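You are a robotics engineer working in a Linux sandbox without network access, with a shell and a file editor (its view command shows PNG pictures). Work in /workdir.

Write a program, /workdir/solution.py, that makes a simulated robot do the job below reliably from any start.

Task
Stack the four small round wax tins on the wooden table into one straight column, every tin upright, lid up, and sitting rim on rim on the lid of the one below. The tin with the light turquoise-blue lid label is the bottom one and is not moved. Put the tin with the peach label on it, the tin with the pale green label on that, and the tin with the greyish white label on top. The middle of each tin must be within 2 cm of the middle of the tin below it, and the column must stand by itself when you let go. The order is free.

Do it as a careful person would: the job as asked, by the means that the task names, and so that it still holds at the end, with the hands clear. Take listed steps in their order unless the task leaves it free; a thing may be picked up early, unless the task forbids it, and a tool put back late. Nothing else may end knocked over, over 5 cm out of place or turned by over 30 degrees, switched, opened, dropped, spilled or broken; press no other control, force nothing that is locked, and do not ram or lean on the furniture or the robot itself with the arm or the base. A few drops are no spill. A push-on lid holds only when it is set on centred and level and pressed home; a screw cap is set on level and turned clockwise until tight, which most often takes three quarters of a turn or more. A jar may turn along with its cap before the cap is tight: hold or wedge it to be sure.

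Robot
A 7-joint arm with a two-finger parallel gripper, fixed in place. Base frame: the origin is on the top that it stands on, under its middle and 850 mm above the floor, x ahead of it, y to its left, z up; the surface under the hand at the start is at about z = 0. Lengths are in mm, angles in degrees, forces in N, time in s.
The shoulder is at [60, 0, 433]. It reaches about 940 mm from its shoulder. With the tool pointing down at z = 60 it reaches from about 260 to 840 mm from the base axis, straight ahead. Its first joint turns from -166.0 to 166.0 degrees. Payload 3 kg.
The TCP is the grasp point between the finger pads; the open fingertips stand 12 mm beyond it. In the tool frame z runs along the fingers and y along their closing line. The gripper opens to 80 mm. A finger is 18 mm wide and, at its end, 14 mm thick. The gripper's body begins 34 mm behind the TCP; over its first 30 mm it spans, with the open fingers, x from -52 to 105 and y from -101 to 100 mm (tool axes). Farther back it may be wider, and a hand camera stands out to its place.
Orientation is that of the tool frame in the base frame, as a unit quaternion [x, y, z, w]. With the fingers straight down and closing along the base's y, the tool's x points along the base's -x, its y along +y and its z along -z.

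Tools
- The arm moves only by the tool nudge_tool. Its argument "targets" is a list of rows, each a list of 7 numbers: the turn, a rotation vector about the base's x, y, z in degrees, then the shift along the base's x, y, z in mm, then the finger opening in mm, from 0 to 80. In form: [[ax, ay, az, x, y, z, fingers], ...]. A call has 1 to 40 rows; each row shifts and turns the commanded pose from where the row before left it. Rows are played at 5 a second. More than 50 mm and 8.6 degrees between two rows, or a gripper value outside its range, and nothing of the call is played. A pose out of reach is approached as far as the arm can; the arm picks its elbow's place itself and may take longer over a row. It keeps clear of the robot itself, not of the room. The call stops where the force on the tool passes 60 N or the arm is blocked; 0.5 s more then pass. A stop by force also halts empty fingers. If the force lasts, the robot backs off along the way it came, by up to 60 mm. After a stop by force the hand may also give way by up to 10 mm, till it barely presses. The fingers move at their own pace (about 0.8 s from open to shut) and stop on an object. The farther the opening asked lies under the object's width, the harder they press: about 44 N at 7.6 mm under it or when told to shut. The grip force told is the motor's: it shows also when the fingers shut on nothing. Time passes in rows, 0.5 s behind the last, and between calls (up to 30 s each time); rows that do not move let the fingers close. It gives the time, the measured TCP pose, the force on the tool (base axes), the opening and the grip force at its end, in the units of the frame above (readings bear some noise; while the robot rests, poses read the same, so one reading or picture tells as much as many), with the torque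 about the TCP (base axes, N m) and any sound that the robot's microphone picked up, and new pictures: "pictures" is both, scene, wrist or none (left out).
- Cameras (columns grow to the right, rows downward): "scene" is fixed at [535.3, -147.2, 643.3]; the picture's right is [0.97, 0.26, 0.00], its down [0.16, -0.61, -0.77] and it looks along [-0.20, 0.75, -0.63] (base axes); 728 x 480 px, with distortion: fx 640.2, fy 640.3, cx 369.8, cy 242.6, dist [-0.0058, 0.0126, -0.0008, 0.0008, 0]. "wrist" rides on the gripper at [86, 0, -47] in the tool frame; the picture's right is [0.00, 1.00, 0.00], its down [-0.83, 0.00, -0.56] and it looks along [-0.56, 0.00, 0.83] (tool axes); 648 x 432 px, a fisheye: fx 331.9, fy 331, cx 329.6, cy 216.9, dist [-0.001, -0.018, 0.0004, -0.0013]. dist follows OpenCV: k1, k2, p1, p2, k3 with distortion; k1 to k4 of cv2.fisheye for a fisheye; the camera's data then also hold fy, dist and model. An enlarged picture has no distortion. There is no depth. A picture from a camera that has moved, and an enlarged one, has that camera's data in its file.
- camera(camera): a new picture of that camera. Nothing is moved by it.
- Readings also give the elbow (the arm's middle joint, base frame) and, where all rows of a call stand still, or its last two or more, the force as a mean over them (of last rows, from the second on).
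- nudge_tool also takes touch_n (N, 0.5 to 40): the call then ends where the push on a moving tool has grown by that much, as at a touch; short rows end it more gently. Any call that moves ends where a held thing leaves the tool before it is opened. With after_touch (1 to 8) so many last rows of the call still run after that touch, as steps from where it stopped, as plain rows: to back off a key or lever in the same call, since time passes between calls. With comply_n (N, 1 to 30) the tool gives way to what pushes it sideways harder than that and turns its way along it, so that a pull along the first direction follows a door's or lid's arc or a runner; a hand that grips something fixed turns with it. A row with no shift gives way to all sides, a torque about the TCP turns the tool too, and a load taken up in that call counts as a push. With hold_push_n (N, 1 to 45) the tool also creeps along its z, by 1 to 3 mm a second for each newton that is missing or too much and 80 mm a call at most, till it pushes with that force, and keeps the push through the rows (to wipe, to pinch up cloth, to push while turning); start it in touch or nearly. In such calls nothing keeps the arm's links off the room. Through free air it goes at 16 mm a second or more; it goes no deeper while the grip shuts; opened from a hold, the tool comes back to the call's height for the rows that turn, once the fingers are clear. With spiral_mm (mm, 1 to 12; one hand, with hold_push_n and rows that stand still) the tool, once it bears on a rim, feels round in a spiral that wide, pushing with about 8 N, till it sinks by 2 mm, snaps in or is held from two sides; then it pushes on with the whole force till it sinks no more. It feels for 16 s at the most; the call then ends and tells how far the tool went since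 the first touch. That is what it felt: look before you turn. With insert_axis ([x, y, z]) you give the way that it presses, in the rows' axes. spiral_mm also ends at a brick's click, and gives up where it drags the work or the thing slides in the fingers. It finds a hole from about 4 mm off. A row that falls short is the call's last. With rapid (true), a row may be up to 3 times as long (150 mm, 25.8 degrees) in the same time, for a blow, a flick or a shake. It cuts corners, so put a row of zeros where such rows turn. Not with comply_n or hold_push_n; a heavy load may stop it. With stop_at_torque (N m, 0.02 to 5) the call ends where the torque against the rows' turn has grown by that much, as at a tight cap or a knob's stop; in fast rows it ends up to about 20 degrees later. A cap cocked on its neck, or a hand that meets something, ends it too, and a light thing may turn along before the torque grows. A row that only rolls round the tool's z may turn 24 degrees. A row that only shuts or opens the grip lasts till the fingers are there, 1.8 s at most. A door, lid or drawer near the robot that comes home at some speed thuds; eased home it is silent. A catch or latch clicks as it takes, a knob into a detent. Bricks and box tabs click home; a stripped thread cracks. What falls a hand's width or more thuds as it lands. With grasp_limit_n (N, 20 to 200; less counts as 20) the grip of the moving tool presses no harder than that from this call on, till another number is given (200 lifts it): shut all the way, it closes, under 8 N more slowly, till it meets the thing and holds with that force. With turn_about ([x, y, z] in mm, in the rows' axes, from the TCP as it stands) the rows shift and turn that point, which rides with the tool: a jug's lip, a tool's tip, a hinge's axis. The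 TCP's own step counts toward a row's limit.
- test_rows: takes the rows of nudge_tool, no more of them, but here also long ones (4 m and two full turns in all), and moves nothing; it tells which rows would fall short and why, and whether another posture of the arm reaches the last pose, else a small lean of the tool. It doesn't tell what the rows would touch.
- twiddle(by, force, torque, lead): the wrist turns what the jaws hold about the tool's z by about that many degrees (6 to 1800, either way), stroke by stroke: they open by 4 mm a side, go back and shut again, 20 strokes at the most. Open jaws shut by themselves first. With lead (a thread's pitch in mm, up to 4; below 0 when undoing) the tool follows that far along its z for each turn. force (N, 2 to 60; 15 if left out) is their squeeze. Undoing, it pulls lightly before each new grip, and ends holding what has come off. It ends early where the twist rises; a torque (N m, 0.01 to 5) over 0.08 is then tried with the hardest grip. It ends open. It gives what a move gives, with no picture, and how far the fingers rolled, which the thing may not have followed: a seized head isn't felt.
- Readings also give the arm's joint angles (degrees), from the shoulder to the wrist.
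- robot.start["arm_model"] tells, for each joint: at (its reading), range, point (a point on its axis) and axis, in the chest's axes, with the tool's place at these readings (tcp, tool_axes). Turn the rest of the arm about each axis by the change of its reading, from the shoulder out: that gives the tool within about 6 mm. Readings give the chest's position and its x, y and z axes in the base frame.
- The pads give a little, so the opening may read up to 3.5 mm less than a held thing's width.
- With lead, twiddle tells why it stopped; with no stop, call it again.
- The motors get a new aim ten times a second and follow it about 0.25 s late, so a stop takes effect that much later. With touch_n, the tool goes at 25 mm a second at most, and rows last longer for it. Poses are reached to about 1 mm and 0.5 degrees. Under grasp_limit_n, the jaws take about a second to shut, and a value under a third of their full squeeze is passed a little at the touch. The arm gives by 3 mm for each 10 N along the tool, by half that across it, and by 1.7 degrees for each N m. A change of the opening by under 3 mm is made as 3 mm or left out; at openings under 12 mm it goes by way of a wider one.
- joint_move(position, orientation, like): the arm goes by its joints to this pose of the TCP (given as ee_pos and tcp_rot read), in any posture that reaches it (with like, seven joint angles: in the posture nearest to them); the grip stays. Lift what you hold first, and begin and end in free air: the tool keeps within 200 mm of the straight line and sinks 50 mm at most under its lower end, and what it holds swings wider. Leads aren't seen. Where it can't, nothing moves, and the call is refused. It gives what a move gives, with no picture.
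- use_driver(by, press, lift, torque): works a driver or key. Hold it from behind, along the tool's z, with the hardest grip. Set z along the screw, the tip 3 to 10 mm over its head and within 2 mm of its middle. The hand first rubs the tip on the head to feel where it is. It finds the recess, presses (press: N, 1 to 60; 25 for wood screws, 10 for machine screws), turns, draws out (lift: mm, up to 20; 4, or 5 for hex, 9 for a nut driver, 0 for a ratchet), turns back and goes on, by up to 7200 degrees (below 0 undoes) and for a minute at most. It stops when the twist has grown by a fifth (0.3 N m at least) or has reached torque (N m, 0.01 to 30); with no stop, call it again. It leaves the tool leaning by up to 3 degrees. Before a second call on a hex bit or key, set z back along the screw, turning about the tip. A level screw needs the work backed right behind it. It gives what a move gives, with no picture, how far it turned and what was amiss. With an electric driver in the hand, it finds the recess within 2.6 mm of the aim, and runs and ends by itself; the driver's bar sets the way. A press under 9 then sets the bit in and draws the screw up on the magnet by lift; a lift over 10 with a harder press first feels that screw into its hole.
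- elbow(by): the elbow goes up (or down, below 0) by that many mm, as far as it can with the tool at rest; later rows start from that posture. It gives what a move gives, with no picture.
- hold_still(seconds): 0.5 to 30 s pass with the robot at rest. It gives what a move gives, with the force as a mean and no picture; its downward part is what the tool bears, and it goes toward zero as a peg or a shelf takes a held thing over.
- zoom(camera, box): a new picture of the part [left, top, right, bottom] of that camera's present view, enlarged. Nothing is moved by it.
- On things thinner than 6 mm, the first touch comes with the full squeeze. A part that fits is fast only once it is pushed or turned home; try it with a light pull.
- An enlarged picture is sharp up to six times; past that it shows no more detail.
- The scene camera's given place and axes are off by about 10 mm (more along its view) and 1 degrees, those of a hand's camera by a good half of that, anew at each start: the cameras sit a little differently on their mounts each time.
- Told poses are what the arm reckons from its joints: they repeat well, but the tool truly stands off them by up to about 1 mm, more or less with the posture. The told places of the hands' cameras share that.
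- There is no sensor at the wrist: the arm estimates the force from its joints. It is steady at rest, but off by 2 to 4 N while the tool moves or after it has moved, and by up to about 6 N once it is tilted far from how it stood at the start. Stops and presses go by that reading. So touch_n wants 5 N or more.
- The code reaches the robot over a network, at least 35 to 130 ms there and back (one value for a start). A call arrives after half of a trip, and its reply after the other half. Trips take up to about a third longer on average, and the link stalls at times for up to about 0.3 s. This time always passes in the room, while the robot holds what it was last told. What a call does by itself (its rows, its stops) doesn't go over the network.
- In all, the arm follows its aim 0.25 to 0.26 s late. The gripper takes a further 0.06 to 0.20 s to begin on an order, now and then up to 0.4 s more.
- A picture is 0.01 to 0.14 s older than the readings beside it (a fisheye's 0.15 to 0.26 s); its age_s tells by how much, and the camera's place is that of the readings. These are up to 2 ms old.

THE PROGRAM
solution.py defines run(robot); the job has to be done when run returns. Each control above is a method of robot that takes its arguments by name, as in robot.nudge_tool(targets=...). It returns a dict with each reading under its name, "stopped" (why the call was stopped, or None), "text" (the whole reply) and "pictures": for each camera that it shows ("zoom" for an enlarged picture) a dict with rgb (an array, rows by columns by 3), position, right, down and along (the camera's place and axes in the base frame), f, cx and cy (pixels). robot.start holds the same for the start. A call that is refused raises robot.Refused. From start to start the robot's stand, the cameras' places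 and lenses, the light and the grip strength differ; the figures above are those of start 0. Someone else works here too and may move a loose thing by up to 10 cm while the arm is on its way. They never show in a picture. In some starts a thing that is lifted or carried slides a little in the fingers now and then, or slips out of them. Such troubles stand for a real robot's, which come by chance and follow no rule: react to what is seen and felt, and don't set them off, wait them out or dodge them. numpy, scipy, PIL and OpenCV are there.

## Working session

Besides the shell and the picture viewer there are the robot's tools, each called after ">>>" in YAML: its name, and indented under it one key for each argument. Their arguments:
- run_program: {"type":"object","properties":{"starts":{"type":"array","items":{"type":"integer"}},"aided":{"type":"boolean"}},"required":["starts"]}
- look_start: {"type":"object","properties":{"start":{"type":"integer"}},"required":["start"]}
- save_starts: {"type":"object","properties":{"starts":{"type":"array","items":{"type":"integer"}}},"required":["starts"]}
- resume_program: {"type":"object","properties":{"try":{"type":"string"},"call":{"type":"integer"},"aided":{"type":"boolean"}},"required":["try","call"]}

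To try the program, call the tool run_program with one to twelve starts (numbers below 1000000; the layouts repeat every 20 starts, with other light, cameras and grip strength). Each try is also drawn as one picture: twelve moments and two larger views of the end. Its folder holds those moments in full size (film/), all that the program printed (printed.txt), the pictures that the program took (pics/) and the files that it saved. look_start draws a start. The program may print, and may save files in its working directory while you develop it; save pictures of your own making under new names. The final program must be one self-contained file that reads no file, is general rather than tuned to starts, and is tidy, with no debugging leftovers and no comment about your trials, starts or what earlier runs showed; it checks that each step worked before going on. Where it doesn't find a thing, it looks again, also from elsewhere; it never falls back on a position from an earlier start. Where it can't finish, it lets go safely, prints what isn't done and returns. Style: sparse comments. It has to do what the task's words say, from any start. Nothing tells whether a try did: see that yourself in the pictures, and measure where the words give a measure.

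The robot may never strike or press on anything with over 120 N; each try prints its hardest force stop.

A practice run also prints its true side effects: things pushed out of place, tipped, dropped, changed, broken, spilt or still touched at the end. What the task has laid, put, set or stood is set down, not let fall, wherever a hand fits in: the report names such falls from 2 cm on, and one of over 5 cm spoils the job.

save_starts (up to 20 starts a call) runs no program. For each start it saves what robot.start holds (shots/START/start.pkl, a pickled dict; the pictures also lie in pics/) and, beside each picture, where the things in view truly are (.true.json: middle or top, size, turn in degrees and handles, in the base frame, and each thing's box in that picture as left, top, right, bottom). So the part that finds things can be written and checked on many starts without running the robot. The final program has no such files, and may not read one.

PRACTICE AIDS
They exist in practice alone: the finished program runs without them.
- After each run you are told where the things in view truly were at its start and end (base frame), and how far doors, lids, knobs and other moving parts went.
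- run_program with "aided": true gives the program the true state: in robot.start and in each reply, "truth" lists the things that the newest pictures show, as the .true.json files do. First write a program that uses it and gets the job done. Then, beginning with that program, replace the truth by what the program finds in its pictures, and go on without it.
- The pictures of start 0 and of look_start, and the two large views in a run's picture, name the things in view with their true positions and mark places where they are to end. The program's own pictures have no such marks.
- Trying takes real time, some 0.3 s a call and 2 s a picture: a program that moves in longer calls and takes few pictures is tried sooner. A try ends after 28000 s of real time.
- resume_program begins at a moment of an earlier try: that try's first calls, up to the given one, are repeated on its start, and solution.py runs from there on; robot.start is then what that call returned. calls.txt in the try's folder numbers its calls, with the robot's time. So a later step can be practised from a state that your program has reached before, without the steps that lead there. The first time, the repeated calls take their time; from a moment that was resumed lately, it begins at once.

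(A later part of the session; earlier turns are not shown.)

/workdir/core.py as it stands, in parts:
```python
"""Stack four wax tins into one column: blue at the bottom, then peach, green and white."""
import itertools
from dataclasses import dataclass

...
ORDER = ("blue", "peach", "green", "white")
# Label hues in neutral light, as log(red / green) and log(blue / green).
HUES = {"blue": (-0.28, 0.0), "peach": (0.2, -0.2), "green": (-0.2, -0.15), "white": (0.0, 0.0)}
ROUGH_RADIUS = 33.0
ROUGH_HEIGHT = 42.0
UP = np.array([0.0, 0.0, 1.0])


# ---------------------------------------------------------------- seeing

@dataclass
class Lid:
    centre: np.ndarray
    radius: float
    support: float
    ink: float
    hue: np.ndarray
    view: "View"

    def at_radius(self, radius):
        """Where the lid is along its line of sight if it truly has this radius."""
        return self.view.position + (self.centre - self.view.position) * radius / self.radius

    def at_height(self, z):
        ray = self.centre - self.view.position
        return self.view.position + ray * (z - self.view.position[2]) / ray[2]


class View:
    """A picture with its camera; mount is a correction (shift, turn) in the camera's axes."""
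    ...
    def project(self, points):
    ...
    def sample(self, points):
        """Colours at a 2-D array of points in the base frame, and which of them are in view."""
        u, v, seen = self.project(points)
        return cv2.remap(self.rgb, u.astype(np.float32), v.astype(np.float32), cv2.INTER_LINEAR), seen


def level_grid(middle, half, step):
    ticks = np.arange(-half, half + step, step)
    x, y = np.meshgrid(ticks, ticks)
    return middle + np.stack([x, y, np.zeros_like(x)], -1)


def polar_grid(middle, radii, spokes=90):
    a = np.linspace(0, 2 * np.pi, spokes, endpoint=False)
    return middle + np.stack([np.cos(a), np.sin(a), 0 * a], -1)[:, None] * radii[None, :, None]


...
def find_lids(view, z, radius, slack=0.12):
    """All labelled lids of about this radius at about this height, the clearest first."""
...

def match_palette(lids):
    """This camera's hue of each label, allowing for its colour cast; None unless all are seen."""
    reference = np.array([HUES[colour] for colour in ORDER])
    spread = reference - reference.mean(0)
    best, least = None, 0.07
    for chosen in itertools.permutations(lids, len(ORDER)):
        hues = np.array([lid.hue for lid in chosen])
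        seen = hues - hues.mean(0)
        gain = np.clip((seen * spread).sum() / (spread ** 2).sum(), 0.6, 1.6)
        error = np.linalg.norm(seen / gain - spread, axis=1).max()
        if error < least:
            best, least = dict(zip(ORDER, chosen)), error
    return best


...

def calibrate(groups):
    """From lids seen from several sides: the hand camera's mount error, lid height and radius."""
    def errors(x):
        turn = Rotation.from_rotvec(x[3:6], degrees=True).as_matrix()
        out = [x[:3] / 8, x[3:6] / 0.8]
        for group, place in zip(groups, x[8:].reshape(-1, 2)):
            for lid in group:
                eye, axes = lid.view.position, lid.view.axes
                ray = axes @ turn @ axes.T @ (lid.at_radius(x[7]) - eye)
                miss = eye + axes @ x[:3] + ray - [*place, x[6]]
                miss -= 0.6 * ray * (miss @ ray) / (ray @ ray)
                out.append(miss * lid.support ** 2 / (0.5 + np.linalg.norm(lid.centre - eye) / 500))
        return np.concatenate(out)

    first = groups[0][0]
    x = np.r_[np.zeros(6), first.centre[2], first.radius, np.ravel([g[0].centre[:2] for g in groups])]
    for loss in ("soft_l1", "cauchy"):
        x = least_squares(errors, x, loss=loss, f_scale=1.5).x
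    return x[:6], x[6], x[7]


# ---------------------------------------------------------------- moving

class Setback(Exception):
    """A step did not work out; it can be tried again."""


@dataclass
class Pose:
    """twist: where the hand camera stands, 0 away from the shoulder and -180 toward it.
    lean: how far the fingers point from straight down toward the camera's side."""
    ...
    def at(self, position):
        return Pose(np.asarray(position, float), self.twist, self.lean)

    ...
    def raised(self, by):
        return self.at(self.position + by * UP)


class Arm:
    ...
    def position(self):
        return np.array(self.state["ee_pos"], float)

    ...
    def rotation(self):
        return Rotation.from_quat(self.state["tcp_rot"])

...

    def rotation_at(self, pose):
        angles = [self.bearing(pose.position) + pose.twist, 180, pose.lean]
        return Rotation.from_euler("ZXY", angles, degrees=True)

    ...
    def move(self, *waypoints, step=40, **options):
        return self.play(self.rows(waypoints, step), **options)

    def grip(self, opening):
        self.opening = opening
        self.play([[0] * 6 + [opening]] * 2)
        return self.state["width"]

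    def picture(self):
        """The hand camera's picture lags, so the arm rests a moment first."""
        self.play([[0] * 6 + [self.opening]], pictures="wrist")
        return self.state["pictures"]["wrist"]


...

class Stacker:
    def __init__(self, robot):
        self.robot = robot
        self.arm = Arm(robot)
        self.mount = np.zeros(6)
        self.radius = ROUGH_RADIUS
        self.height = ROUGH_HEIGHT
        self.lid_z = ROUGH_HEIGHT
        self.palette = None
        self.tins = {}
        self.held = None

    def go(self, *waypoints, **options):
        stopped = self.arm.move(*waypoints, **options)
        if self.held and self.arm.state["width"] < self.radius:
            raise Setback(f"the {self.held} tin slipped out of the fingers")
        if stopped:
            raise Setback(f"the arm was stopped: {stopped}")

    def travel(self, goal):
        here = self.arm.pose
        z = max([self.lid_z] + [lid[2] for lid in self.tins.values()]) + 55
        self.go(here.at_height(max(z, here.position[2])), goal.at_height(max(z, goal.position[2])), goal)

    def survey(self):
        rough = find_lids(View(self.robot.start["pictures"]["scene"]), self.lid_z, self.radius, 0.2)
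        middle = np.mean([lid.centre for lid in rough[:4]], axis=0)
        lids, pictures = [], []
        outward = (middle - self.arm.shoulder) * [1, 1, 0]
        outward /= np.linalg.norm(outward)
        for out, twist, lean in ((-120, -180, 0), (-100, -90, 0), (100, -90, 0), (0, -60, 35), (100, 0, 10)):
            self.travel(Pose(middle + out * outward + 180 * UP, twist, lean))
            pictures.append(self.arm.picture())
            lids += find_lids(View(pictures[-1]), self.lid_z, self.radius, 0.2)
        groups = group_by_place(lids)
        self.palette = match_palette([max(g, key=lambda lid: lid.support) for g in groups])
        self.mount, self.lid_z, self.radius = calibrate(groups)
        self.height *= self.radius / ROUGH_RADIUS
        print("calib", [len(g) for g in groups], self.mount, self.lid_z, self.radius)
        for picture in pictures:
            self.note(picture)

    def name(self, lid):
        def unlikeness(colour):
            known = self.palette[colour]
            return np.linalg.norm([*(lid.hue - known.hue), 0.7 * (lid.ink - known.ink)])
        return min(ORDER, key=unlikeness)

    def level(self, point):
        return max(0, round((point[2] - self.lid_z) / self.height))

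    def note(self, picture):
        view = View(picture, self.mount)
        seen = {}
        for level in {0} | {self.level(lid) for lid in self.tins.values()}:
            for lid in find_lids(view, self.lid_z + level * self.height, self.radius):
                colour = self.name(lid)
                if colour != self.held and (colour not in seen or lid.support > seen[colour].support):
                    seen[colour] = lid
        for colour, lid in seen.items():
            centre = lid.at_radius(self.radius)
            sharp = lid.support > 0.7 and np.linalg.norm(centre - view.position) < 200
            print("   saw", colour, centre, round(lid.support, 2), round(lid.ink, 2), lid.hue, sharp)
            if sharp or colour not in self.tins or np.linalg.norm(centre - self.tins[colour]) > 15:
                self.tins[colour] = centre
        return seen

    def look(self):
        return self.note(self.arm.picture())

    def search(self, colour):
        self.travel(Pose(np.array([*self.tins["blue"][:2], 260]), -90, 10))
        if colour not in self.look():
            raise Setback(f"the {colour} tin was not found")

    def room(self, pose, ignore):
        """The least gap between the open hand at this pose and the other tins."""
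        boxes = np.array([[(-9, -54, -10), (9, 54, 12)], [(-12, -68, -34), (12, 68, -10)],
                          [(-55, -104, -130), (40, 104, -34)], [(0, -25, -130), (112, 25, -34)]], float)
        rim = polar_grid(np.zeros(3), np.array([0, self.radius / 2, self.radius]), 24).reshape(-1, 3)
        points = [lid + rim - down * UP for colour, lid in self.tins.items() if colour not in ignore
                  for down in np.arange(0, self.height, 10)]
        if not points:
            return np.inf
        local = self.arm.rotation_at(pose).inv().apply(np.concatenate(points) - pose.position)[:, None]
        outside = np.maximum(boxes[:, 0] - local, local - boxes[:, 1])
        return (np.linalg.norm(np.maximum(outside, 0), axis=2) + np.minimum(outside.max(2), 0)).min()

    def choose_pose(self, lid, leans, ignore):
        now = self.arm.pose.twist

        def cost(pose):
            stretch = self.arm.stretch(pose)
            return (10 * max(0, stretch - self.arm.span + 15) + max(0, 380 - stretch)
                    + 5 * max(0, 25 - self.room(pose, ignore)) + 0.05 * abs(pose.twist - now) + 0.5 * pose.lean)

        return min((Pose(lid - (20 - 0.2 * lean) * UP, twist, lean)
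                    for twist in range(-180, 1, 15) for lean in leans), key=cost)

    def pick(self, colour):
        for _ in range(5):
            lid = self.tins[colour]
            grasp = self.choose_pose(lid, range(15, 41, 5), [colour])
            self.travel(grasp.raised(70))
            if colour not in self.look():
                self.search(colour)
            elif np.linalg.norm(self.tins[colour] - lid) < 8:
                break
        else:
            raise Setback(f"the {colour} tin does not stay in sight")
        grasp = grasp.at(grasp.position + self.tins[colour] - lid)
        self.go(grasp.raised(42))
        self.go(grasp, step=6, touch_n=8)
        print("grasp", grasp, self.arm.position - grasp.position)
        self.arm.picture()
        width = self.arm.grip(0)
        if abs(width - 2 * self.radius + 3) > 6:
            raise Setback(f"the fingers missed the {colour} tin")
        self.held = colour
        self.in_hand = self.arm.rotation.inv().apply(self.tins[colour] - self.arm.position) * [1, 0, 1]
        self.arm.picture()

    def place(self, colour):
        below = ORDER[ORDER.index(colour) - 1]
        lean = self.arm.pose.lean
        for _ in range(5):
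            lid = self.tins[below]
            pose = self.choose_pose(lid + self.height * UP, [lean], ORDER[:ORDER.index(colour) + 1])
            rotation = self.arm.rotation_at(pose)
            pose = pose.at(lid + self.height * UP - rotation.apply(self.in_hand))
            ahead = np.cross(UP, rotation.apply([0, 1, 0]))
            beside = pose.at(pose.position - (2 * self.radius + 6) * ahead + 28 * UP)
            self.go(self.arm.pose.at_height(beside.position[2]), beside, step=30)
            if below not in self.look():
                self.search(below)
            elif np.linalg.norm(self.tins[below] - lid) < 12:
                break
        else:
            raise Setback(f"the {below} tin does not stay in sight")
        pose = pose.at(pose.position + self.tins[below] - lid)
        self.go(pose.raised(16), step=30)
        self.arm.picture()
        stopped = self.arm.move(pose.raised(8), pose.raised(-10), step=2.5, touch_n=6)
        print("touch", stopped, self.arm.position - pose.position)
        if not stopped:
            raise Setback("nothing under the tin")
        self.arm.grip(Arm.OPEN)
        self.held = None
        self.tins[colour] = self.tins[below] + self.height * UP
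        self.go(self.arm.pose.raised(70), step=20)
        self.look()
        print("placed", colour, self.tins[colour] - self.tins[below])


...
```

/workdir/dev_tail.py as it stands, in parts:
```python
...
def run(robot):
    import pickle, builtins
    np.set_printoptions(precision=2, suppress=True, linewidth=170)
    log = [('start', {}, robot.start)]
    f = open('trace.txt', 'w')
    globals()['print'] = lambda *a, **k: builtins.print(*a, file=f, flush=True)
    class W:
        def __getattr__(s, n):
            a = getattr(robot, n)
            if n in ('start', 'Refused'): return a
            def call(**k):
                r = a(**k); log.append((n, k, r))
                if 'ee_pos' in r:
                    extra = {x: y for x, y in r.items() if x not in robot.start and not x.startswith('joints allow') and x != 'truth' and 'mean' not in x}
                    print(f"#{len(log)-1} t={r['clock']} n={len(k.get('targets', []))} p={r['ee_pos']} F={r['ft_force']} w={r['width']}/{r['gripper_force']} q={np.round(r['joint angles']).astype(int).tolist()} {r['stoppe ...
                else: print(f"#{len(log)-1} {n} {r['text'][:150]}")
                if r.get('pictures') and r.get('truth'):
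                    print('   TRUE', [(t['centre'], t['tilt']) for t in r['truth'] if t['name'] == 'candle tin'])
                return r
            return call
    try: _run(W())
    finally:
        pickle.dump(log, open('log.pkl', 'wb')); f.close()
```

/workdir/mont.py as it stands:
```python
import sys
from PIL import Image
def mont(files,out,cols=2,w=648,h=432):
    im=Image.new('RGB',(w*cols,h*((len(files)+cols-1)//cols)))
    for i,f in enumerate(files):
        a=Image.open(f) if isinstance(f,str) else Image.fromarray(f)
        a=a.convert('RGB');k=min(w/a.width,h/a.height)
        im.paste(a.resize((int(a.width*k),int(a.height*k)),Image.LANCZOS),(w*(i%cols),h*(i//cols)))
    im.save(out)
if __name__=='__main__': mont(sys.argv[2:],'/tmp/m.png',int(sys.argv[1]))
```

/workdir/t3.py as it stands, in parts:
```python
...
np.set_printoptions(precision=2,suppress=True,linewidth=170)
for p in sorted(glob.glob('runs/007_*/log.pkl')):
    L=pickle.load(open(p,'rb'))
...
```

```bash
cd /workdir; cat > held.py <<'E'
from core import *
def outlines(view, blur):
    """The same view, showing how strong the edges are instead of the colours."""
    soft = np.log(cv2.GaussianBlur(view.rgb, (0, 0), 1.5) + 15)
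    slope = np.hypot(*np.gradient(soft, axis=(0, 1))).max(2)
    edges = copy.copy(view)
    edges.rgb = cv2.GaussianBlur(slope ** 2 / (slope ** 2 + 0.04 ** 2), (0, 0), blur)
    return edges


def lattice(*ticks):
    return np.stack(np.meshgrid(*ticks), -1).reshape(-1, len(ticks))

import copy
def track(before, f0, now, f1, radius):
    """f: (centre, ahead, across)"""
    spots = lattice(*[np.arange(-1.1, 1.1, 0.045) * radius] * 2)
    spots = spots[np.hypot(*spots.T) < 1.1 * radius]
    def pattern(view, frame, trials):
        centre, ahead, across = frame
        forward, up, tip = trials.T[:, :, None, None]
        front = np.cos(np.radians(tip)) * ahead + np.sin(np.radians(tip)) * UP
        return view.sample(centre + forward * ahead + up * UP + spots[:, :1] * front + spots[:, 1:] * across)
    def unit(v):
        v = v - v.mean(1, keepdims=True)
        return v / (np.linalg.norm(v, axis=1, keepdims=True) + 1e-6)
    still = np.zeros((1, 3))
    spots = spots[pattern(before, f0, still)[1][0] & (spots[:, 0] > -0.2 * radius)]
    shifts = np.arange(-15, 16, 2.5)
    trials = lattice(shifts, shifts, np.arange(-36, 37, 4))
    for blur, step in ((5, 1.2), (3, 0.7), (2, 0.4), (1, 0.3), (1, 0)):
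        wanted = unit(pattern(outlines(before, blur), f0, still)[0])[0]
        values, seen = pattern(outlines(now, blur), f1, trials)
        match = unit(values * seen + ~seen * (values * seen).sum(1, keepdims=True) / (seen.sum(1, keepdims=True) + 1)) @ wanted
        best = trials[np.argsort(-match)[:12]]
        trials = np.unique((best[:, None] + step * lattice(*[[-1, 0, 1]] * 3) * [1, 1, 2]).reshape(-1, 3), axis=0)
    return best[0], match.max()
E
cat > t4.py <<'E'
import pickle,glob,sys,re,time
from held import *
np.set_printoptions(precision=1,suppress=True,linewidth=170)
t0=time.time();N=0
for p in sorted(glob.glob('runs/007_*/log.pkl')):
    L=pickle.load(open(p,'rb'))
    m=re.search(r'calib \[.*?\] \[(.*?)\] (\S+) (\S+)',open(p.replace('log.pkl','trace.txt')).read())
    mount=np.array(m[1].split(),float);R=float(m[3])
    out=[];ref=None
    for i,(n,k,r) in enumerate(L):
        if r['width']>75: ref=None
        if 'wrist' in r['pictures'] and 60<r['width']<70:
            P=np.array(r['ee_pos']);Q=Rotation.from_quat(r['tcp_rot'])
            t=min((t for t in r['truth'] if t['name']=='candle tin'),key=lambda t:np.linalg.norm(t['centre']-P))
            top=np.array(t['centre'])+21*UP
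            ahead=np.cross(UP,Q.apply([0,1,0]))
            v=View(r['pictures']['wrist'],mount)
            if ref is None: h=(top-P)[2]
            f=(P+h*UP,ahead,Q.apply([0,1,0]))
            if ref is None: ref=(v,f);continue
            b,sc=track(*ref,v,f,R);N+=1
            out.append(f"{b[0]:.1f},{b[1]:.1f},t{t['tilt']}/{b[2]:.0f},{sc*100:.0f}")
    print(p[9:17],*out,sep='  ')
print((time.time()-t0)/N)
E
python t4.py
```

```text
start0/l  0.2,0.2,t1/-1,90  -0.3,-0.0,t1/0,93  -0.1,-0.6,t0/1,89  0.2,-0.3,t0/2,85  -0.3,-0.3,t0/-1,93  0.0,-0.2,t0/-1,89
start1/l
start10/
start16/  0.0,0.4,t0/-1,98  -0.3,0.0,t0/1,97  0.3,-0.4,t1/1,92  0.4,-0.3,t1/1,92  -0.2,-0.2,t0/-0,94  -0.6,-0.7,t0/0,95
start18/  -0.6,0.2,t0/-7,96  -0.6,0.2,t0/-5,96
start19/  -0.2,0.0,t0/1,97  0.2,0.6,t0/0,90  0.2,-0.4,t0/1,94  -0.1,-0.2,t0/1,94
start2/l  -0.2,-0.2,t0/0,90  -0.3,-0.1,t1/-0,95  -0.1,0.1,t1/1,94  0.4,0.0,t0/1,93  0.3,0.0,t0/1,96  0.6,0.2,t0/0,96
start3/l
start4/l  0.0,0.0,t0/0,90  0.0,0.0,t0/0,96  -1.9,-1.2,t9/10,69  -1.5,-1.4,t10/13,70  0.0,0.2,t0/0,95  0.4,0.4,t0/-0,97
start5/l  0.0,0.3,t0/1,94  -0.3,-0.1,t0/0,96  0.4,-0.1,t0/1,92  0.1,-0.4,t0/1,88  0.0,0.2,t0/-2,85  -0.5,0.0,t0/-2,88
start6/l  0.1,-0.2,t0/-0,92  -0.1,-0.1,t1/0,94  0.1,-0.1,t2/1,92  0.0,-0.2,t2/1,86  0.3,-0.0,t1/0,92  0.0,-0.3,t1/-0,94
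start7/l  -0.2,-0.2,t0/0,85  -0.2,0.0,t0/0,94  0.1,0.1,t0/0,85  0.5,0.0,t0/0,89  0.4,-0.1,t0/-1,86  -0.1,-0.1,t0/-1,84
0.5175165037314097
```

```bash
cd /workdir; cat > t5.py <<'E'
import pickle
from core import *
from mont import mont
ims=[]
for s in (5,10,1):
    d=pickle.load(open(f'shots/{s}/start.pkl','rb'))
    rgb,seen=View(d['pictures']['scene']).sample(level_grid(np.array([0,0,100.]),400,2))
    im=np.ascontiguousarray((rgb*seen[...,None]).astype(np.uint8)[::-1])
    for k in range(0,401,50):
        cv2.line(im,(k,0),(k,400),(255,255,0) if k==200 else (0,200,255),1);cv2.line(im,(0,k),(400,k),(255,255,0) if k==200 else (0,200,255),1)
    ims.append(im)
mont(ims,'/tmp/m.png',3,401,401)
E
python t5.py
```

```text
(no output)
```

View /tmp/m.png

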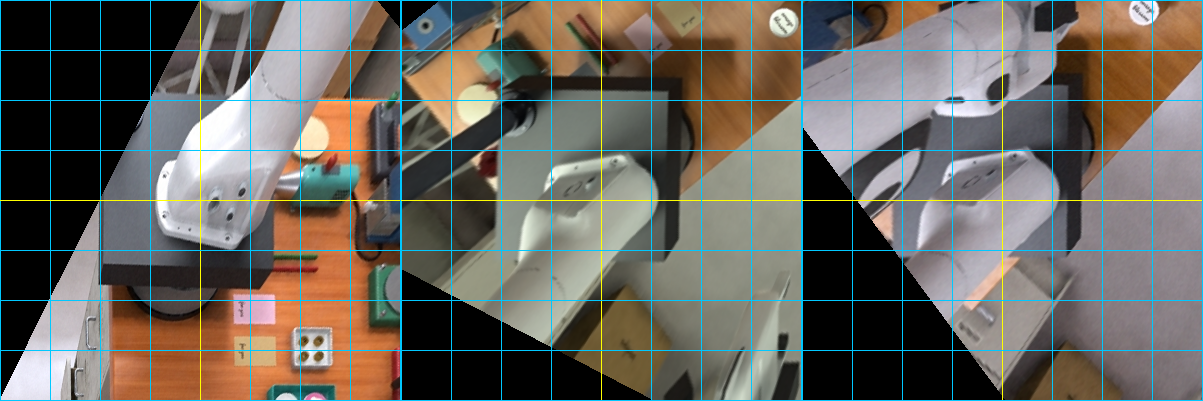

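```bash
cd /workdir; python - <<'E'
s=open('core.py').read()
s=s.replace('import itertools\n','import copy\nimport itertools\n')
s=s.replace('''UP = np.array([0.0, 0.0, 1.0])
''','''UP = np.array([0.0, 0.0, 1.0])
# Boxes round the open fingertips, fingers, body and camera, in the tool frame.
HAND = np.array([[(-9, -54, -10), (9, 54, 12)], [(-12, -68, -34), (12, 68, -10)],
                 [(-55, -104, -200), (45, 104, -34)], [(0, -25, -130), (112, 25, -34)]], float)
# Corners of the raised plate that is part of the robot's base.
PLATE = np.array([(-200, -125, 100), (140, -125, 100), (140, 225, 100), (-200, 225, 100)], float)
''')
s=s.replace('{"blue": (-0.28, 0.0), "peach": (0.2, -0.2), "green": (-0.2, -0.15), "white": (0.0, 0.0)}','{"blue": (-0.27, 0.02), "peach": (0.2, -0.21), "green": (-0.19, -0.13), "white": (0.0, 0.0)}')
s=s.replace('''
    def at_height(self, z):
        ray = self.centre - self.view.position
        return self.view.position + ray * (z - self.view.position[2]) / ray[2]
''','')
a=s.index('def match_palette');b=s.index('def calibrate')
s=s[:a]+'''def group_sightings(lids):
    """Sort lids from several pictures into groups that show the same tin, the most seen first."""
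    groups = []
    for lid in lids:
        for group in groups:
            if (np.linalg.norm(group[-1].centre - lid.centre) < 60
                    and np.linalg.norm(group[-1].label - lid.label) < 0.14):
                group.append(lid)
                break
        else:
            groups.append([lid])
    return sorted(groups, key=len, reverse=True)[:7]


def match_palette(groups):
    """How each label looks to this camera, whatever its colour cast; None unless all are seen."""
    reference = np.array([HUES[colour] for colour in ORDER])
    reference -= reference.mean(0)
    labels = [np.median([lid.label for lid in group], axis=0) for group in groups]
    best, least = None, 0.12
    for chosen in itertools.permutations(labels, len(ORDER)):
        hues = np.array(chosen)[:, :2] - np.mean(chosen, axis=0)[:2]
        gain = np.clip((hues * reference).sum() / (reference ** 2).sum(), 0.6, 1.6)
        error = np.linalg.norm(hues / gain - reference, axis=1).max()
        if error < least:
            best, least = dict(zip(ORDER, chosen)), error
    return best


'''+s[b:]
s=s.replace('''    view: "View"

''','''    view: "View"

    @property
    def label(self):
        return np.array([*self.hue, 0.7 * self.ink])

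''')
s=s.replace('out = [x[:3] / 8, x[3:6] / 0.8]','out = [x[:3] / 12, x[3:6] / 1.0]')
s=s.replace('''# ---------------------------------------------------------------- moving
''','''def edge_view(view, blur):
    """The same view, showing the strength of edges instead of colours."""
    soft = np.log(cv2.GaussianBlur(view.rgb, (0, 0), 1.5) + 15)
    slope = np.hypot(*np.gradient(soft, axis=(0, 1))).max(2)
    edges = copy.copy(view)
    edges.rgb = cv2.GaussianBlur(slope ** 2 / (slope ** 2 + 0.04 ** 2), (0, 0), blur)
    return edges


def lattice(*ticks):
    return np.stack(np.meshgrid(*ticks), -1).reshape(-1, len(ticks))


class HeldTin:
    """Follows a gripped tin's lid as it slides between the pads or tips about their closing line."""

    def __init__(self, colour, lid, radius, view, position, rotation):
        self.colour = colour
        self.lid = rotation.inv().apply(lid - position) * [1, 0, 1]
        self.up = rotation.inv().apply(UP)
        self.ahead = np.cross(self.up, [0, 1, 0])
        self.slide = np.zeros(3)  # mm ahead, mm up, degrees of tip
        self.first = (view, position, rotation)
        spots = lattice(*[np.arange(-1.1, 1.1, 0.045) * radius] * 2)
        self.spots = spots[(np.hypot(*spots.T) < 1.1 * radius) & (spots[:, 0] > -0.2 * radius)]
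        self.spots = self.spots[view.project(self.points(self.slide[None], position, rotation))[2][0]]

    def points(self, slides, position, rotation):
        lid, ahead, up, across = rotation.apply([self.lid, self.ahead, self.up, [0, 1, 0]])
        forward, rise, tip = slides.T[:, :, None, None]
        front = np.cos(np.radians(tip)) * ahead + np.sin(np.radians(tip)) * up
        return (position + lid + forward * ahead + rise * up
                + self.spots[:, :1] * front + self.spots[:, 1:] * across)

    def patterns(self, slides, blur, view, position, rotation):
        values, seen = edge_view(view, blur).sample(self.points(slides, position, rotation))
        values = seen * (values - (values * seen).sum(1, keepdims=True) / (seen.sum(1, keepdims=True) + 1))
        return values / (np.linalg.norm(values, axis=1, keepdims=True) + 1e-6)

    def track(self, view, position, rotation):
        shifts = np.arange(-15, 16, 2.5)
        trials = lattice(shifts, shifts, np.arange(-36, 37, 4))
        for blur, step in ((5, 1.2), (3, 0.7), (2, 0.4), (1, 0.3), (1, 0)):
            wanted = self.patterns(np.zeros((1, 3)), blur, *self.first)[0]
            match = self.patterns(trials, blur, view, position, rotation) @ wanted
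            match -= 0.003 * np.abs(trials[:, 2] - self.slide[2])
            best = trials[np.argsort(-match)[:12]]
            trials = (best[:, None] + step * lattice(*[[-1, 0, 1]] * 3) * [1, 1, 2]).reshape(-1, 3)
        print("   slide", best[0], round(match.max(), 2))  # DEV
        if match.max() > 0.35:
            self.slide = best[0]

    def foot(self, height):
        """The middle of the tin's bottom in the tool frame."""
        forward, rise, tip = self.slide
        axis = np.cos(np.radians(tip)) * self.up - np.sin(np.radians(tip)) * self.ahead
        return self.lid + forward * self.ahead + rise * self.up - height * axis


# ---------------------------------------------------------------- moving
''')
s=s.replace('''    """A step did not work out; it can be tried again."""
''','''    """A step did not work out; it can be tried again."""


class Stuck(Exception):
    """The job cannot be finished."""
''')
s=s.replace('''    def rotation_at(self, pose):''','''    def outward(self, point):
        way = (point - self.shoulder) * [1, 1, 0]
        return way / np.linalg.norm(way)

    def rotation_at(self, pose):''')
s=s[:s.index('class Stacker')]+'''class Stacker:
    def __init__(self, robot):
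        self.robot = robot
        self.arm = Arm(robot)
        self.mount = np.zeros(6)
        self.radius = ROUGH_RADIUS
        self.height = ROUGH_HEIGHT
        self.lid_z = ROUGH_HEIGHT  # of a tin that stands on the table
        self.palette = None
        self.tins = {}  # colour: the middle of its lid, as last seen
        self.vacated = []  # places on the table that tins were taken from
        self.blocked = []  # grasps that met something on the way down
        self.held = None

    # ---- getting about

    def check_hold(self):
        state = self.arm.state
        if self.held and (state["width"] < 1.4 * self.radius or "left the tool" in (state["stopped"] or "")):
            colour, self.held = self.held.colour, None
            self.tins[colour] = np.array([*self.arm.position[:2], self.lid_z])
            raise Setback(f"the {colour} tin slipped out of the fingers")

    def go(self, *waypoints, **options):
        for _ in range(2):
            stopped = self.arm.move(*waypoints, **options)
            self.check_hold()
            if stopped:
                raise Setback(stopped)
            miss = np.linalg.norm(self.arm.position - waypoints[-1].position)
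            if miss < 4:
                return
            if miss > 45:
                break
            waypoints = waypoints[-1:]
        raise Setback("the arm fell short of its goal")

    def feel_down(self, pose, depth, force=6):
        """Lower through the pose until something is touched; returns whether it was."""
        stopped = self.arm.move(pose.raised(-depth), step=2.2, touch_n=force)
        self.check_hold()
        return bool(stopped)

    def travel(self, goal):
        """Up, across and down, so that hand and load pass over all tins."""
        here = self.arm.pose
        z = max([self.lid_z] + [lid[2] for lid in self.tins.values()]) + 55
        route = [here.at_height(z)] if here.position[2] < z - 3 else []
        route += [goal.at_height(z)] if goal.position[2] < z - 3 else []
        self.go(*route, goal, step=25 if self.held else 40)

    def room(self, pose, ignore):
        """The least gap between the open hand and the other tins or the robot's plate."""
        rim = polar_grid(np.zeros(3), self.radius * np.array([0, 0.5, 1]), 24).reshape(-1, 3)
        tops = [lid + rim for colour, lid in self.tins.items() if colour not in ignore]
        tops = np.concatenate(tops + [np.linspace(PLATE, np.roll(PLATE, 1, 0), 30).reshape(-1, 3)])
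        points = np.concatenate([tops - down * UP for down in range(0, 81, 20)])
        local = self.arm.rotation_at(pose).inv().apply(points - pose.position)[:, None]
        outside = np.maximum(HAND[:, 0] - local, local - HAND[:, 1])
        return (np.linalg.norm(np.maximum(outside, 0), axis=2) + np.minimum(outside.max(2), 0)).min()

    def choose_pose(self, lid, leans, ignore):
        """A hand pose round a tin with this lid: in reach, with room, and with little turning."""
        now = self.arm.pose.twist

        def cost(pose):
            stretch = self.arm.stretch(pose)
            failed = sum(np.linalg.norm(old.position - pose.position) < 20 and abs(old.twist - pose.twist) < 40
                         for old in self.blocked)
            return (10 * max(0, stretch - self.arm.span + 15) + max(0, 380 - stretch) + 60 * failed
                    + 5 * max(0, 25 - self.room(pose, ignore)) + 0.05 * abs(pose.twist - now) + 0.5 * pose.lean)

        return min((Pose(lid - (20 - 0.2 * lean) * UP, twist, lean)
                    for twist in range(-225, 1, 15) for lean in leans), key=cost)

    # ---- finding the tins

    def rough_middle(self):
        """Roughly where the tins are; the hand rises and turns until a camera shows some."""
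        for twist in (None, -180, -90, 0, -270):
            if twist is not None:
                self.travel(Pose(np.array([*self.arm.position[:2], 380.0]), twist, 0))
            for camera in ("scene", "wrist"):
                view = View(self.robot.camera(camera=camera)["pictures"][camera])
                lids = find_lids(view, self.lid_z, self.radius, 0.2)[:len(ORDER)]
                clear = [lid.centre for lid in lids if lid.support > 0.7]
                if clear:
                    return np.mean(clear, axis=0)
        raise Stuck("no tin was found")

    def survey(self, above):
        """See the tins from several sides, to tell them apart and to correct the hand camera."""
        middle = self.rough_middle()
        outward = self.arm.outward(middle)
        distance = (middle - self.arm.shoulder) @ outward
        middle += (np.clip(distance, 470, 640) - distance) * outward
        lids, pictures = [], []
        for out, twist, lean in ((-120, -180, 0), (-100, -90, 0), (100, -90, 0), (0, -60, 35), (100, 0, 10)):
            self.travel(Pose(middle + out * outward + above * UP, twist, lean))
            pictures.append(self.arm.picture())
            lids += find_lids(View(pictures[-1]), self.lid_z, self.radius, 0.22)
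        groups = group_sightings(lids)
        self.palette = match_palette(groups)
        if not self.palette:
            raise Setback("the four labels were not all seen")
        self.mount, self.lid_z, self.radius = calibrate(groups)
        self.height = ROUGH_HEIGHT * self.radius / ROUGH_RADIUS
        print("calib", [len(g) for g in groups], self.mount, self.lid_z, self.radius)  # DEV
        for picture in pictures:
            self.note(picture, [0])
        if len(self.tins) < len(ORDER):
            self.palette = None
            raise Setback("the four tins were not all placed")

    def level(self, lid):
        return max(0, round((lid[2] - self.lid_z) / self.height))

    def unlikeness(self, lid, colour):
        stood_there = colour in self.tins and np.linalg.norm(lid.at_radius(self.radius) - self.tins[colour]) < 15
        return np.linalg.norm(lid.label - self.palette[colour]) - 0.08 * stood_there

    def note(self, picture, levels):
        """Update the tins' places from a picture of the hand camera; returns the colours seen."""
        view = View(picture, self.mount)
        lids = [lid for level in levels for lid in find_lids(view, self.lid_z + level * self.height, self.radius)]
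        seen = set()
        for lid in sorted(lids, key=lambda lid: -lid.support):
            colour = min(ORDER, key=lambda colour: self.unlikeness(lid, colour))
            if colour in seen or self.unlikeness(lid, colour) > 0.16 or (self.held and colour == self.held.colour):
                continue
            seen.add(colour)
            centre = lid.at_radius(self.radius)
            sharp = lid.support > 0.6 and np.linalg.norm(centre - view.position) < 200
            print("   saw", colour, centre, round(lid.support, 2), round(self.unlikeness(lid, colour), 2), sharp)  # DEV
            if sharp or colour not in self.tins or np.linalg.norm(centre - self.tins[colour]) > 25:
                self.relocate(colour, centre)
        return seen

    def relocate(self, colour, centre):
        """A stacked tin that turns up elsewhere at the same height was moved with its column."""
        index = ORDER.index(colour)
        if self.seated(colour, self.radius) and self.level(centre) == index:
            shift = centre - self.tins[colour]
            if np.linalg.norm(shift) > self.radius:
                for lower in ORDER[:index]:
                    self.tins[lower] = self.tins[lower] + shift
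        self.tins[colour] = centre

    def look(self):
        top = max(self.level(lid) for lid in self.tins.values())
        return self.note(self.arm.picture(), range(min(top + 2, len(ORDER))))

    def search(self, colour):
        """Look from higher up: where the tin was, at each lid the scene camera shows, and round about."""
        last = self.tins[colour]

        def places():
            yield last, np.clip(self.arm.pose.twist, -180, 0)
            scene = View(self.robot.camera(camera="scene")["pictures"]["scene"])
            others = [lid for other, lid in self.tins.items() if other != colour]
            lids = [lid.centre for lid in find_lids(scene, self.lid_z, self.radius, 0.2)]
            for lid in sorted(lids, key=lambda lid: -np.linalg.norm(others - lid, axis=1).min())[:2]:
                yield lid, -45
            yield last, -150
            yield np.mean(others, axis=0), -90

        for place, twist in places():
            pose = Pose(np.array([*place[:2], self.lid_z + 220]), twist, self.arm.pose.lean if self.held else 20)
            while self.arm.stretch(pose) > self.arm.span - 20:
                pose = pose.at(pose.position - 10 * self.arm.outward(place))
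            self.travel(pose)
            if colour in self.look():
                return
        raise Stuck(f"the {colour} tin is nowhere to be seen standing lid up")

    def seated(self, colour, tolerance):
        index = ORDER.index(colour)
        if index == 0 or any(lower not in self.tins for lower in ORDER[:index + 1]):
            return False
        offset = self.tins[colour] - self.tins[ORDER[index - 1]]
        return np.linalg.norm(offset[:2]) < tolerance and abs(offset[2] - self.height) < 12

    # ---- handling the tins

    def grasp_for(self, colour):
        """At full stretch the fingers may hold a tin a little short of its middle; None beyond that."""
        lid = self.tins[colour]
        pose = self.choose_pose(lid, range(15, 41, 5), [colour])
        for short, spare in ((0, 8), (3, 6), (6, 4), (9, 2)):
            grasp = pose.at(pose.position - short * self.arm.outward(lid))
            if self.arm.stretch(grasp) < self.arm.span - spare:
                return grasp
        return None

    def fingertip_on(self, lid):
        """The pose that lays the outer open fingertip as far onto the lid as the arm reaches."""
        for past_middle in np.arange(6, 3 - self.radius, -1):
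            spot = lid + past_middle * self.arm.outward(lid)
            poses = []
            for twist, lean in itertools.product(range(-42, -20, 3), range(52, 63, 2)):
                pose = Pose(spot, twist, lean)
                for _ in range(2):
                    pose = pose.at(spot - self.arm.rotation_at(pose).apply([-9, -50, 12]))
                poses.append(pose)
            pose = min(poses, key=self.arm.stretch)
            if self.arm.stretch(pose) < self.arm.span - 2:
                print("   tip", past_middle, pose)  # DEV
                return pose
        return None

    def draw_nearer(self, colour):
        """Slide a tin that is too far to grasp toward the robot with a fingertip on its lid."""
        lid = self.tins[colour]
        pose = self.fingertip_on(lid)
        if pose is None or self.room(pose, [colour]) < 5:
            raise Stuck(f"the {colour} tin is out of reach")
        self.travel(pose.raised(40))
        self.go(pose.raised(8), step=10)
        self.arm.picture()  # DEV
        if not self.feel_down(pose, 8, force=5):
            raise Setback(f"the fingertip missed the {colour} tin")
        pose = self.arm.pose.raised(-1)
        self.go(pose)
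        for _ in range(3):
            pose = pose.at(pose.position - 6 * self.arm.outward(lid))
            self.go(pose, step=2)
            self.arm.picture()  # DEV
        self.go(pose.raised(8), step=2)
        self.go(pose.raised(70))
        self.look()
        raise Stuck("dev")

    def pick(self, colour):
        for _ in range(8):
            lid = self.tins[colour]
            grasp = self.grasp_for(colour)
            if grasp is None:
                self.draw_nearer(colour)
                continue
            self.travel(grasp.raised(70))
            if colour not in self.look():
                self.search(colour)
            elif np.linalg.norm(self.tins[colour] - lid) < 4:
                break
        else:
            raise Setback(f"the hand did not get over the {colour} tin")
        grasp = grasp.at(grasp.position + self.tins[colour] - lid)
        print("grasp", colour, grasp, round(self.room(grasp, [colour])), round(self.arm.stretch(grasp) - self.arm.span))  # DEV
        try:
            self.go(grasp.raised(45), grasp, step=6, touch_n=8)
        except Setback:
            self.blocked.append(grasp)
            raise
        if abs(self.arm.grip(0) - 2 * self.radius + 1) > 4.5:
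            raise Setback(f"the fingers did not close on the middle of the {colour} tin")
        lid = self.tins.pop(colour)
        if self.level(lid) == 0:
            self.vacated.append(lid)
        view = View(self.arm.picture(), self.mount)
        self.held = HeldTin(colour, lid, self.radius, view, self.arm.position, self.arm.rotation)

    def check_slide(self, picture):
        self.check_hold()
        self.held.track(View(picture, self.mount), self.arm.position, self.arm.rotation)
        if abs(self.held.slide[2]) > 20:
            raise Setback(f"the {self.held.colour} tin has tipped too far in the fingers")

    def landing(self, pose, spot):
        """The pose, shifted so that the held tin just touches down with its bottom round the spot."""
        sag = self.radius * abs(np.sin(np.radians(self.held.slide[2])))
        return pose.at(spot + sag * UP - self.arm.rotation_at(pose).apply(self.held.foot(self.height)))

    def release(self, spot):
        self.arm.grip(Arm.OPEN)
        self.tins[self.held.colour] = spot + self.height * UP
        self.held = None
        self.go(self.arm.pose.raised(70), step=20)

    def place(self, colour):
        column = ORDER[:ORDER.index(colour)]
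        below = column[-1]
        for _ in range(5):
            lid = self.tins[below]
            pose = self.choose_pose(lid + self.height * UP, [self.arm.pose.lean], column)
            # From beside the column the camera sees its lid past the held tin.
            ahead = np.cross(UP, self.arm.rotation_at(pose).apply([0, 1, 0]))
            self.travel(pose.at(self.landing(pose, lid).position - (2 * self.radius + 6) * ahead + 32 * UP))
            seen = self.look()
            self.check_slide(self.arm.state["pictures"]["wrist"])
            if below not in seen:
                self.search(below)
            elif np.linalg.norm(self.tins[below] - lid) < 12:
                break
        else:
            raise Setback(f"the hand did not get to the {below} tin")
        if not all(self.seated(lower, 18) for lower in column[1:]):
            raise Setback("the column has come apart")
        lid = self.tins[below]
        self.go(self.landing(pose, lid).raised(15), step=25)
        self.check_slide(self.arm.picture())
        pose = self.landing(pose, lid)
        self.go(pose.raised(9), step=4, touch_n=6)
        if not self.feel_down(pose, 10):
            raise Setback(f"the {colour} tin did not touch down on the {below} one")
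        print("touch", self.arm.position - pose.position)  # DEV
        self.release(lid)
        if colour not in self.look():
            self.search(colour)
        print("placed", colour, self.tins[colour] - self.tins[below])  # DEV

    def put_back(self):
        """Set the held tin down on a free place on the table."""
        def crowding(place):
            gap = min(np.linalg.norm((place - lid)[:2]) for lid in self.tins.values())
            return 10 * max(0, 120 - gap) + np.linalg.norm(place - self.arm.position)

        place = min(self.vacated, key=crowding)
        pose = self.choose_pose(place, [self.arm.pose.lean], [])
        spot = place - self.height * UP
        while self.arm.stretch(self.landing(pose, spot).raised(-10)) > self.arm.span - 5:
            spot = spot - 2 * self.arm.outward(spot)
        pose = self.landing(pose, spot)
        self.travel(pose.raised(55))
        self.go(pose.raised(20), step=6, touch_n=8)
        if not self.feel_down(pose, 15):
            raise Setback("the table was not felt")
        self.release(spot)

    def free_hand(self):
        if self.held:
            self.put_back()
        elif self.arm.opening != Arm.OPEN:
            self.arm.grip(Arm.OPEN)

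    def stands(self, tolerance):
        """With the hand drawn clear, is the column still complete?"""
        if not all(self.seated(colour, tolerance) for colour in ORDER[1:]):
            return False
        top = self.tins[ORDER[-1]]
        self.travel(self.choose_pose(top + 110 * UP, range(15, 41, 5), ORDER))
        if ORDER[-1] not in self.look():
            self.search(ORDER[-1])
        return all(self.seated(colour, tolerance + 2) for colour in ORDER[1:])

    def work(self):
        for turn in range(20):
            # A tin that sits visibly off centre is set again, but not for ever.
            tolerance = 5 if turn < 10 else 15
            try:
                self.free_hand()
                if not self.palette:
                    if turn > 3:
                        raise Stuck("the four tins could not be told apart")
                    self.survey(180 + 30 * turn)
                if self.stands(tolerance):
                    return
                colour = next(colour for colour in ORDER[1:] if not self.seated(colour, tolerance))
                self.pick(colour)
                self.place(colour)
            except (Setback, self.robot.Refused) as trouble:
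                print(f"Trying again: {trouble}")
        raise Stuck("too many setbacks")

    def withdraw(self):
        for _ in range(3):
            try:
                self.free_hand()
                here = self.arm.pose
                self.go(here.at_height(max(here.position[2], self.lid_z + 260)))
                return
            except (Setback, self.robot.Refused) as trouble:
                print(f"While withdrawing: {trouble}")


def run(robot):
    job = Stacker(robot)
    try:
        job.work()
        print("The four tins stand in one column.")
    except Stuck as trouble:
        left = [colour for colour in ORDER[1:] if not job.seated(colour, 20)]
        print(f"Not done: {trouble}. Not stacked: {', '.join(left) or 'none, but the column is unconfirmed'}.")
    job.withdraw()
'''
open('core.py','w').write(s)
E
sed -i 's/{r\[.stopped.\] or ..} {extra or ..}/{str(extra or "")[:130]}/' dev_tail.py; grep -n extra dev_tail.py | cut -c1-60,200-400; cat core.py dev_tail.py > solution.py; python -c "import solution"
```

```text
17:                    extra = {x: y for x, y in r.items() i
18:                    print(f"#{len(log)-1} t={r['clock']} nt).tolist()} {str(extra or "")[:130]}")
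```

>>> run_program:
  starts: [13,10]
  aided: true

```text
start 13: the program ran to its end; ended at 159 s after 89 calls; force stops 0; side effects: none; picture: runs/008_start13/film.png
truly, at the start (base frame, mm): candle tin middle [908.0, 86.0, 11.0], turned -84.0 degrees; candle tin middle [756.0, 100.0, 11.0], turned -84.0 degrees; candle tin middle [609.0, 55.0, 11.0], turned -84.0 degrees; candle tin middle [477.0, 72.0, 11.0], turned -84.0 degrees; fine liner middle [629.0, 249.0, -4.0], turned 6.0 degrees
truly, at the end (base frame, mm): candle tin middle [757.0, 100.0, 53.0], turned -82.0 degrees; candle tin middle [756.0, 100.0, 11.0], turned -84.0 degrees; candle tin middle [758.0, 99.0, 95.0], turned -74.0 degrees; candle tin middle [758.0, 98.0, 137.0], turned -93.0 degrees; thanks stamp middle [799.0, 266.0, 24.0], turned 6.0 degrees; fine liner middle [629.0, 249.0, -4.0], turned 6.0 degrees; open ink pad middle [908.0, 277.0, -3.0], turned 6.0 degrees; note pad middle [607.0, 377.0, -4.0], turned 6.0 degrees; plain card middle [855.0, 402.0, -9.0], its own corners [[787.0, 342.0, -9.0], [934.0, 357.0, -9.0], [924.0, 462.0, -9.0], [777.0, 447.0, -9.0]], 100% lying open
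truly, parts that move: embosser crank turns from 0 (shut) to 1440 (open) degrees: 0 at the start, 0 to 0 on the way, 0 at the end

start 10: the program ran to its end; ended at 107 s after 58 calls; force stops 0; side effects: none; picture: runs/008_start10/film.png
truly, at the start (base frame, mm): candle tin middle [692.0, 567.0, 13.0], turned -50.0 degrees; candle tin middle [558.0, 494.0, 13.0], turned -50.0 degrees; candle tin middle [463.0, 374.0, 13.0], turned -50.0 degrees; candle tin middle [344.0, 313.0, 13.0], turned -50.0 degrees
truly, at the end (base frame, mm): candle tin middle [559.0, 494.0, 55.0], turned -47.0 degrees; candle tin middle [558.0, 494.0, 13.0], turned -50.0 degrees; candle tin middle [560.0, 494.0, 97.0], turned -48.0 degrees; candle tin middle [561.0, 492.0, 139.0], turned -53.0 degrees; thanks stamp middle [501.0, 655.0, 26.0], turned 40.0 degrees; fine liner middle [370.0, 546.0, -2.0], turned 40.0 degrees; open ink pad middle [585.0, 726.0, -1.0], turned 40.0 degrees; note pad middle [280.0, 638.0, -2.0], turned 40.0 degrees; plain card middle [471.0, 799.0, -7.0], its own corners [[448.0, 711.0, -7.0], [561.0, 807.0, -7.0], [493.0, 887.0, -7.0], [380.0, 792.0, -7.0]], 100% lying open
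truly, parts that move: embosser crank turns from 0 (shut) to 1440 (open) degrees: 0 at the start, 0 to 0 on the way, 0 at the end
```

```bash
cd /workdir; cat > summ.py <<'E'
import sys,re,glob
for p in sorted(sum((glob.glob(f'runs/{a}/trace.txt') for a in sys.argv[1:]),[])):
    print('==',p[5:-10])
    for l in open(p):
        l=l.rstrip()
        if l.startswith(('   saw','   TRUE')): continue
        if l.startswith('#'):
            if '{' not in l or 'force on the tool changed' in l: continue
        l=l.replace('Pose(position=array(','')
        print(l[:260])
E
python summ.py 008_start13; grep TRUE runs/008_start13/trace.txt | cut -c1-40 | uniq | head -5
```

```text
== 008_start13
calib [5, 5, 4, 4] [-3.77  2.9  -0.66 -0.62  0.33  0.21] 32.338773782858546 33.17630955576769
grasp peach [897.48,  84.36,  18.97]), twist=0, lean=40) 19 -6
#19 t=36.2 n=16 p=[678.3, 87.9, 95.7] F=[1.3, 0.6, -1.6] w=64.0/65.6 q=[10, 50, -3, 122, -2, -33, -176] {'out of reach, approached as far as the arm can': 'row 16 (row 16: joint 6 at its end (1 is at the shoulder); short by 4.0 mm and
#20 t=36.9 n=1 p=[676.9, 88.6, 96.2] F=[1.4, 1.1, -2.1] w=64.0/64.9 q=[10, 50, -2, 123, -3, -33, -176] {'out of reach, approached as far as the arm can': 'row 1 (row 1: joint 6 at its end (1 is at the shoulder); short by 4.0 mm and 1
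   slide [ 0.  -0.3  0. ] 0.97
   slide [ 0.  -0.3  0. ] 0.99
touch [ 0.33  0.17 -0.55]
placed peach [ 0.58 -0.83 41.47]
grasp green [607.57,  55.66,  14.39]), twist=-30, lean=15) 30 -238
   slide [1.9 1.5 0.2] 0.83
   slide [1.9 1.9 0.4] 0.83
touch [ 0.87 -0.33 -0.56]
placed green [-0.67 -5.45 41.61]
grasp green [755.35,  94.38, 101.96]), twist=-30, lean=40) 14 -163
   slide [ 0.  -0.4  0. ] 0.96
   slide [0. 0. 0.] 0.99
touch [ 0.93  0.41 -2.43]
placed green [ 0.41 -0.61 40.84]
grasp white [475.36,  72.54,  14.28]), twist=-45, lean=15) 162 -341
#62 t=110.3 n=22 p=[474.4, 72.9, 121.4] F=[0.3, 0.0, -2.1] w=10.4/0.0 q=[44, 27, -27, 154, 4, -8, -127] {'stopped in row 6': 'the held thing left the tool; the commanded pose is now the measured one'}
Trying again: the white tin slipped out of the fingers
grasp white [476.5 ,  70.93,  14.14]), twist=-60, lean=15) 144 -335
#69 t=123.1 n=23 p=[475.7, 71.1, 110.3] F=[-0.6, 0.5, -1.7] w=0.0/35.0 q=[49, 30, -29, 152, 13, -3, -118] {'stopped in row 6': 'the held thing left the tool; the commanded pose is now the measured one'}
Trying again: the white tin slipped out of the fingers
grasp white [479.23,  69.77,  13.99]), twist=-60, lean=15) 141 -333
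   slide [-0.4 -0.1  0.2] 0.95
   slide [-0.5 -0.2  0.2] 0.97
touch [ 1.19  0.63 -0.95]
placed white [ 0.54 -0.26 41.49]
The four tins stand in one column.
   TRUE [([908.0, 86.0, 11.0], 0), ([756
   TRUE [([908.0, 85.0, 11.0], 0), ([756
   TRUE [([687.0, 90.0, 88.0], 0), ([756
   TRUE [([756.0, 100.0, 69.0], 0), ([75
   TRUE [([757.0, 100.0, 53.0], 0), ([75
```

```bash
cd /workdir; python - <<'E'
s=open('core.py').read()
a=s.index('    def points(self, slides');b=s.index('    def patterns')
s=s[:a]+'''    def points(self, slides, position, rotation):
        ahead, up, across = rotation.apply([self.ahead, self.up, [0, 1, 0]])
        x, z = self.slid(self.spots[:, :1], 0, slides.T[:, :, None, None])
        return position + x * ahead + z * up + self.spots[:, 1:] * across

'''+s[b:]
s=s.replace('''    def points(self, slides''','''    def slid(self, x, z, slide):
        """Where a point x ahead of the lid's middle and z above it gets to, seen from the TCP."""
        x, z, tip = x + self.lid @ self.ahead, z + self.lid @ self.up, np.radians(slide[2])
        return slide[0] + x * np.cos(tip) - z * np.sin(tip), slide[1] + x * np.sin(tip) + z * np.cos(tip)

    def points(self, slides''')
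a=s.index('        forward, rise, tip = self.slide');b=s.index('\n\n# ---------------------------------------------------------------- moving')
s=s[:a]+'''        x, z = self.slid(0, -height, self.slide)
        return x * self.ahead + z * self.up
'''+s[b:]
s=s.replace("match -= 0.003 * np.abs(trials[:, 2] - self.slide[2])","match -= np.abs(trials - self.slide) @ [0.004, 0.004, 0.001]")
open('core.py','w').write(s)
E
cat > t4.py <<'E'
import pickle,glob,sys,re,time,core
from core import *
core.print=lambda *a:out.append(f'{a[1]}{a[2]:.2f}')
np.set_printoptions(precision=1,suppress=True,linewidth=170)
for p in sorted(sum((glob.glob(f'runs/{a}/log.pkl') for a in sys.argv[1:]),[])):
    L=pickle.load(open(p,'rb'))
    m=re.search(r'calib \[.*?\] \[(.*?)\] (\S+) (\S+)',open(p.replace('log.pkl','trace.txt')).read())
    mount=np.array(m[1].split(),float);R=float(m[3])
    ref=None
    for i,(n,k,r) in enumerate(L):
        if 'width' not in r: continue
        if r['width']>75: ref=None
        if 'wrist' in r['pictures'] and 60<r['width']<70:
            P=np.array(r['ee_pos']);Q=Rotation.from_quat(r['tcp_rot'])
            t=min((t for t in r['truth'] if t['name']=='candle tin'),key=lambda t:np.linalg.norm(t['centre']-P))
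            ahead=np.cross(UP,Q.apply([0,1,0]))
            c=np.array([(t['centre']-P)@ahead,(t['centre']-P)[2]])
            v=View(r['pictures']['wrist'],mount)
            if ref is None: ref=HeldTin('x',P+(c[1]+21)*UP,R,v,P,Q);c0=c;continue
            out=[];ref.track(v,P,Q)
            est=np.array(ref.slid(0,-21,ref.slide))-ref.slid(0,-21,np.zeros(3))
            if t['tilt']>2 or np.abs(c-c0).max()>1.8 or np.abs(est).max()>1.5 or abs(ref.slide[2])>3: print(p[5:17],i,'true',c-c0,t['tilt'],'est',est,out[0])
E
python t4.py '007_*' '008_*'
```

```text
007_start4/l 36 true [ 1.8 -0.4] 9 est [ 1.2 -1. ] [ 0.8 -1.   9.6]0.68
007_start4/l 38 true [ 1.7 -0.5] 10 est [ 1.6 -0.5] [ 1.2 -0.5 10.4]0.70
008_start13/ 35 true [3.3 1.9] 1 est [1.9 1.3] [1.9 1.3 0.4]0.81
008_start13/ 37 true [3.  2.8] 0 est [1.9 1.6] [1.9 1.6 0.6]0.82
```

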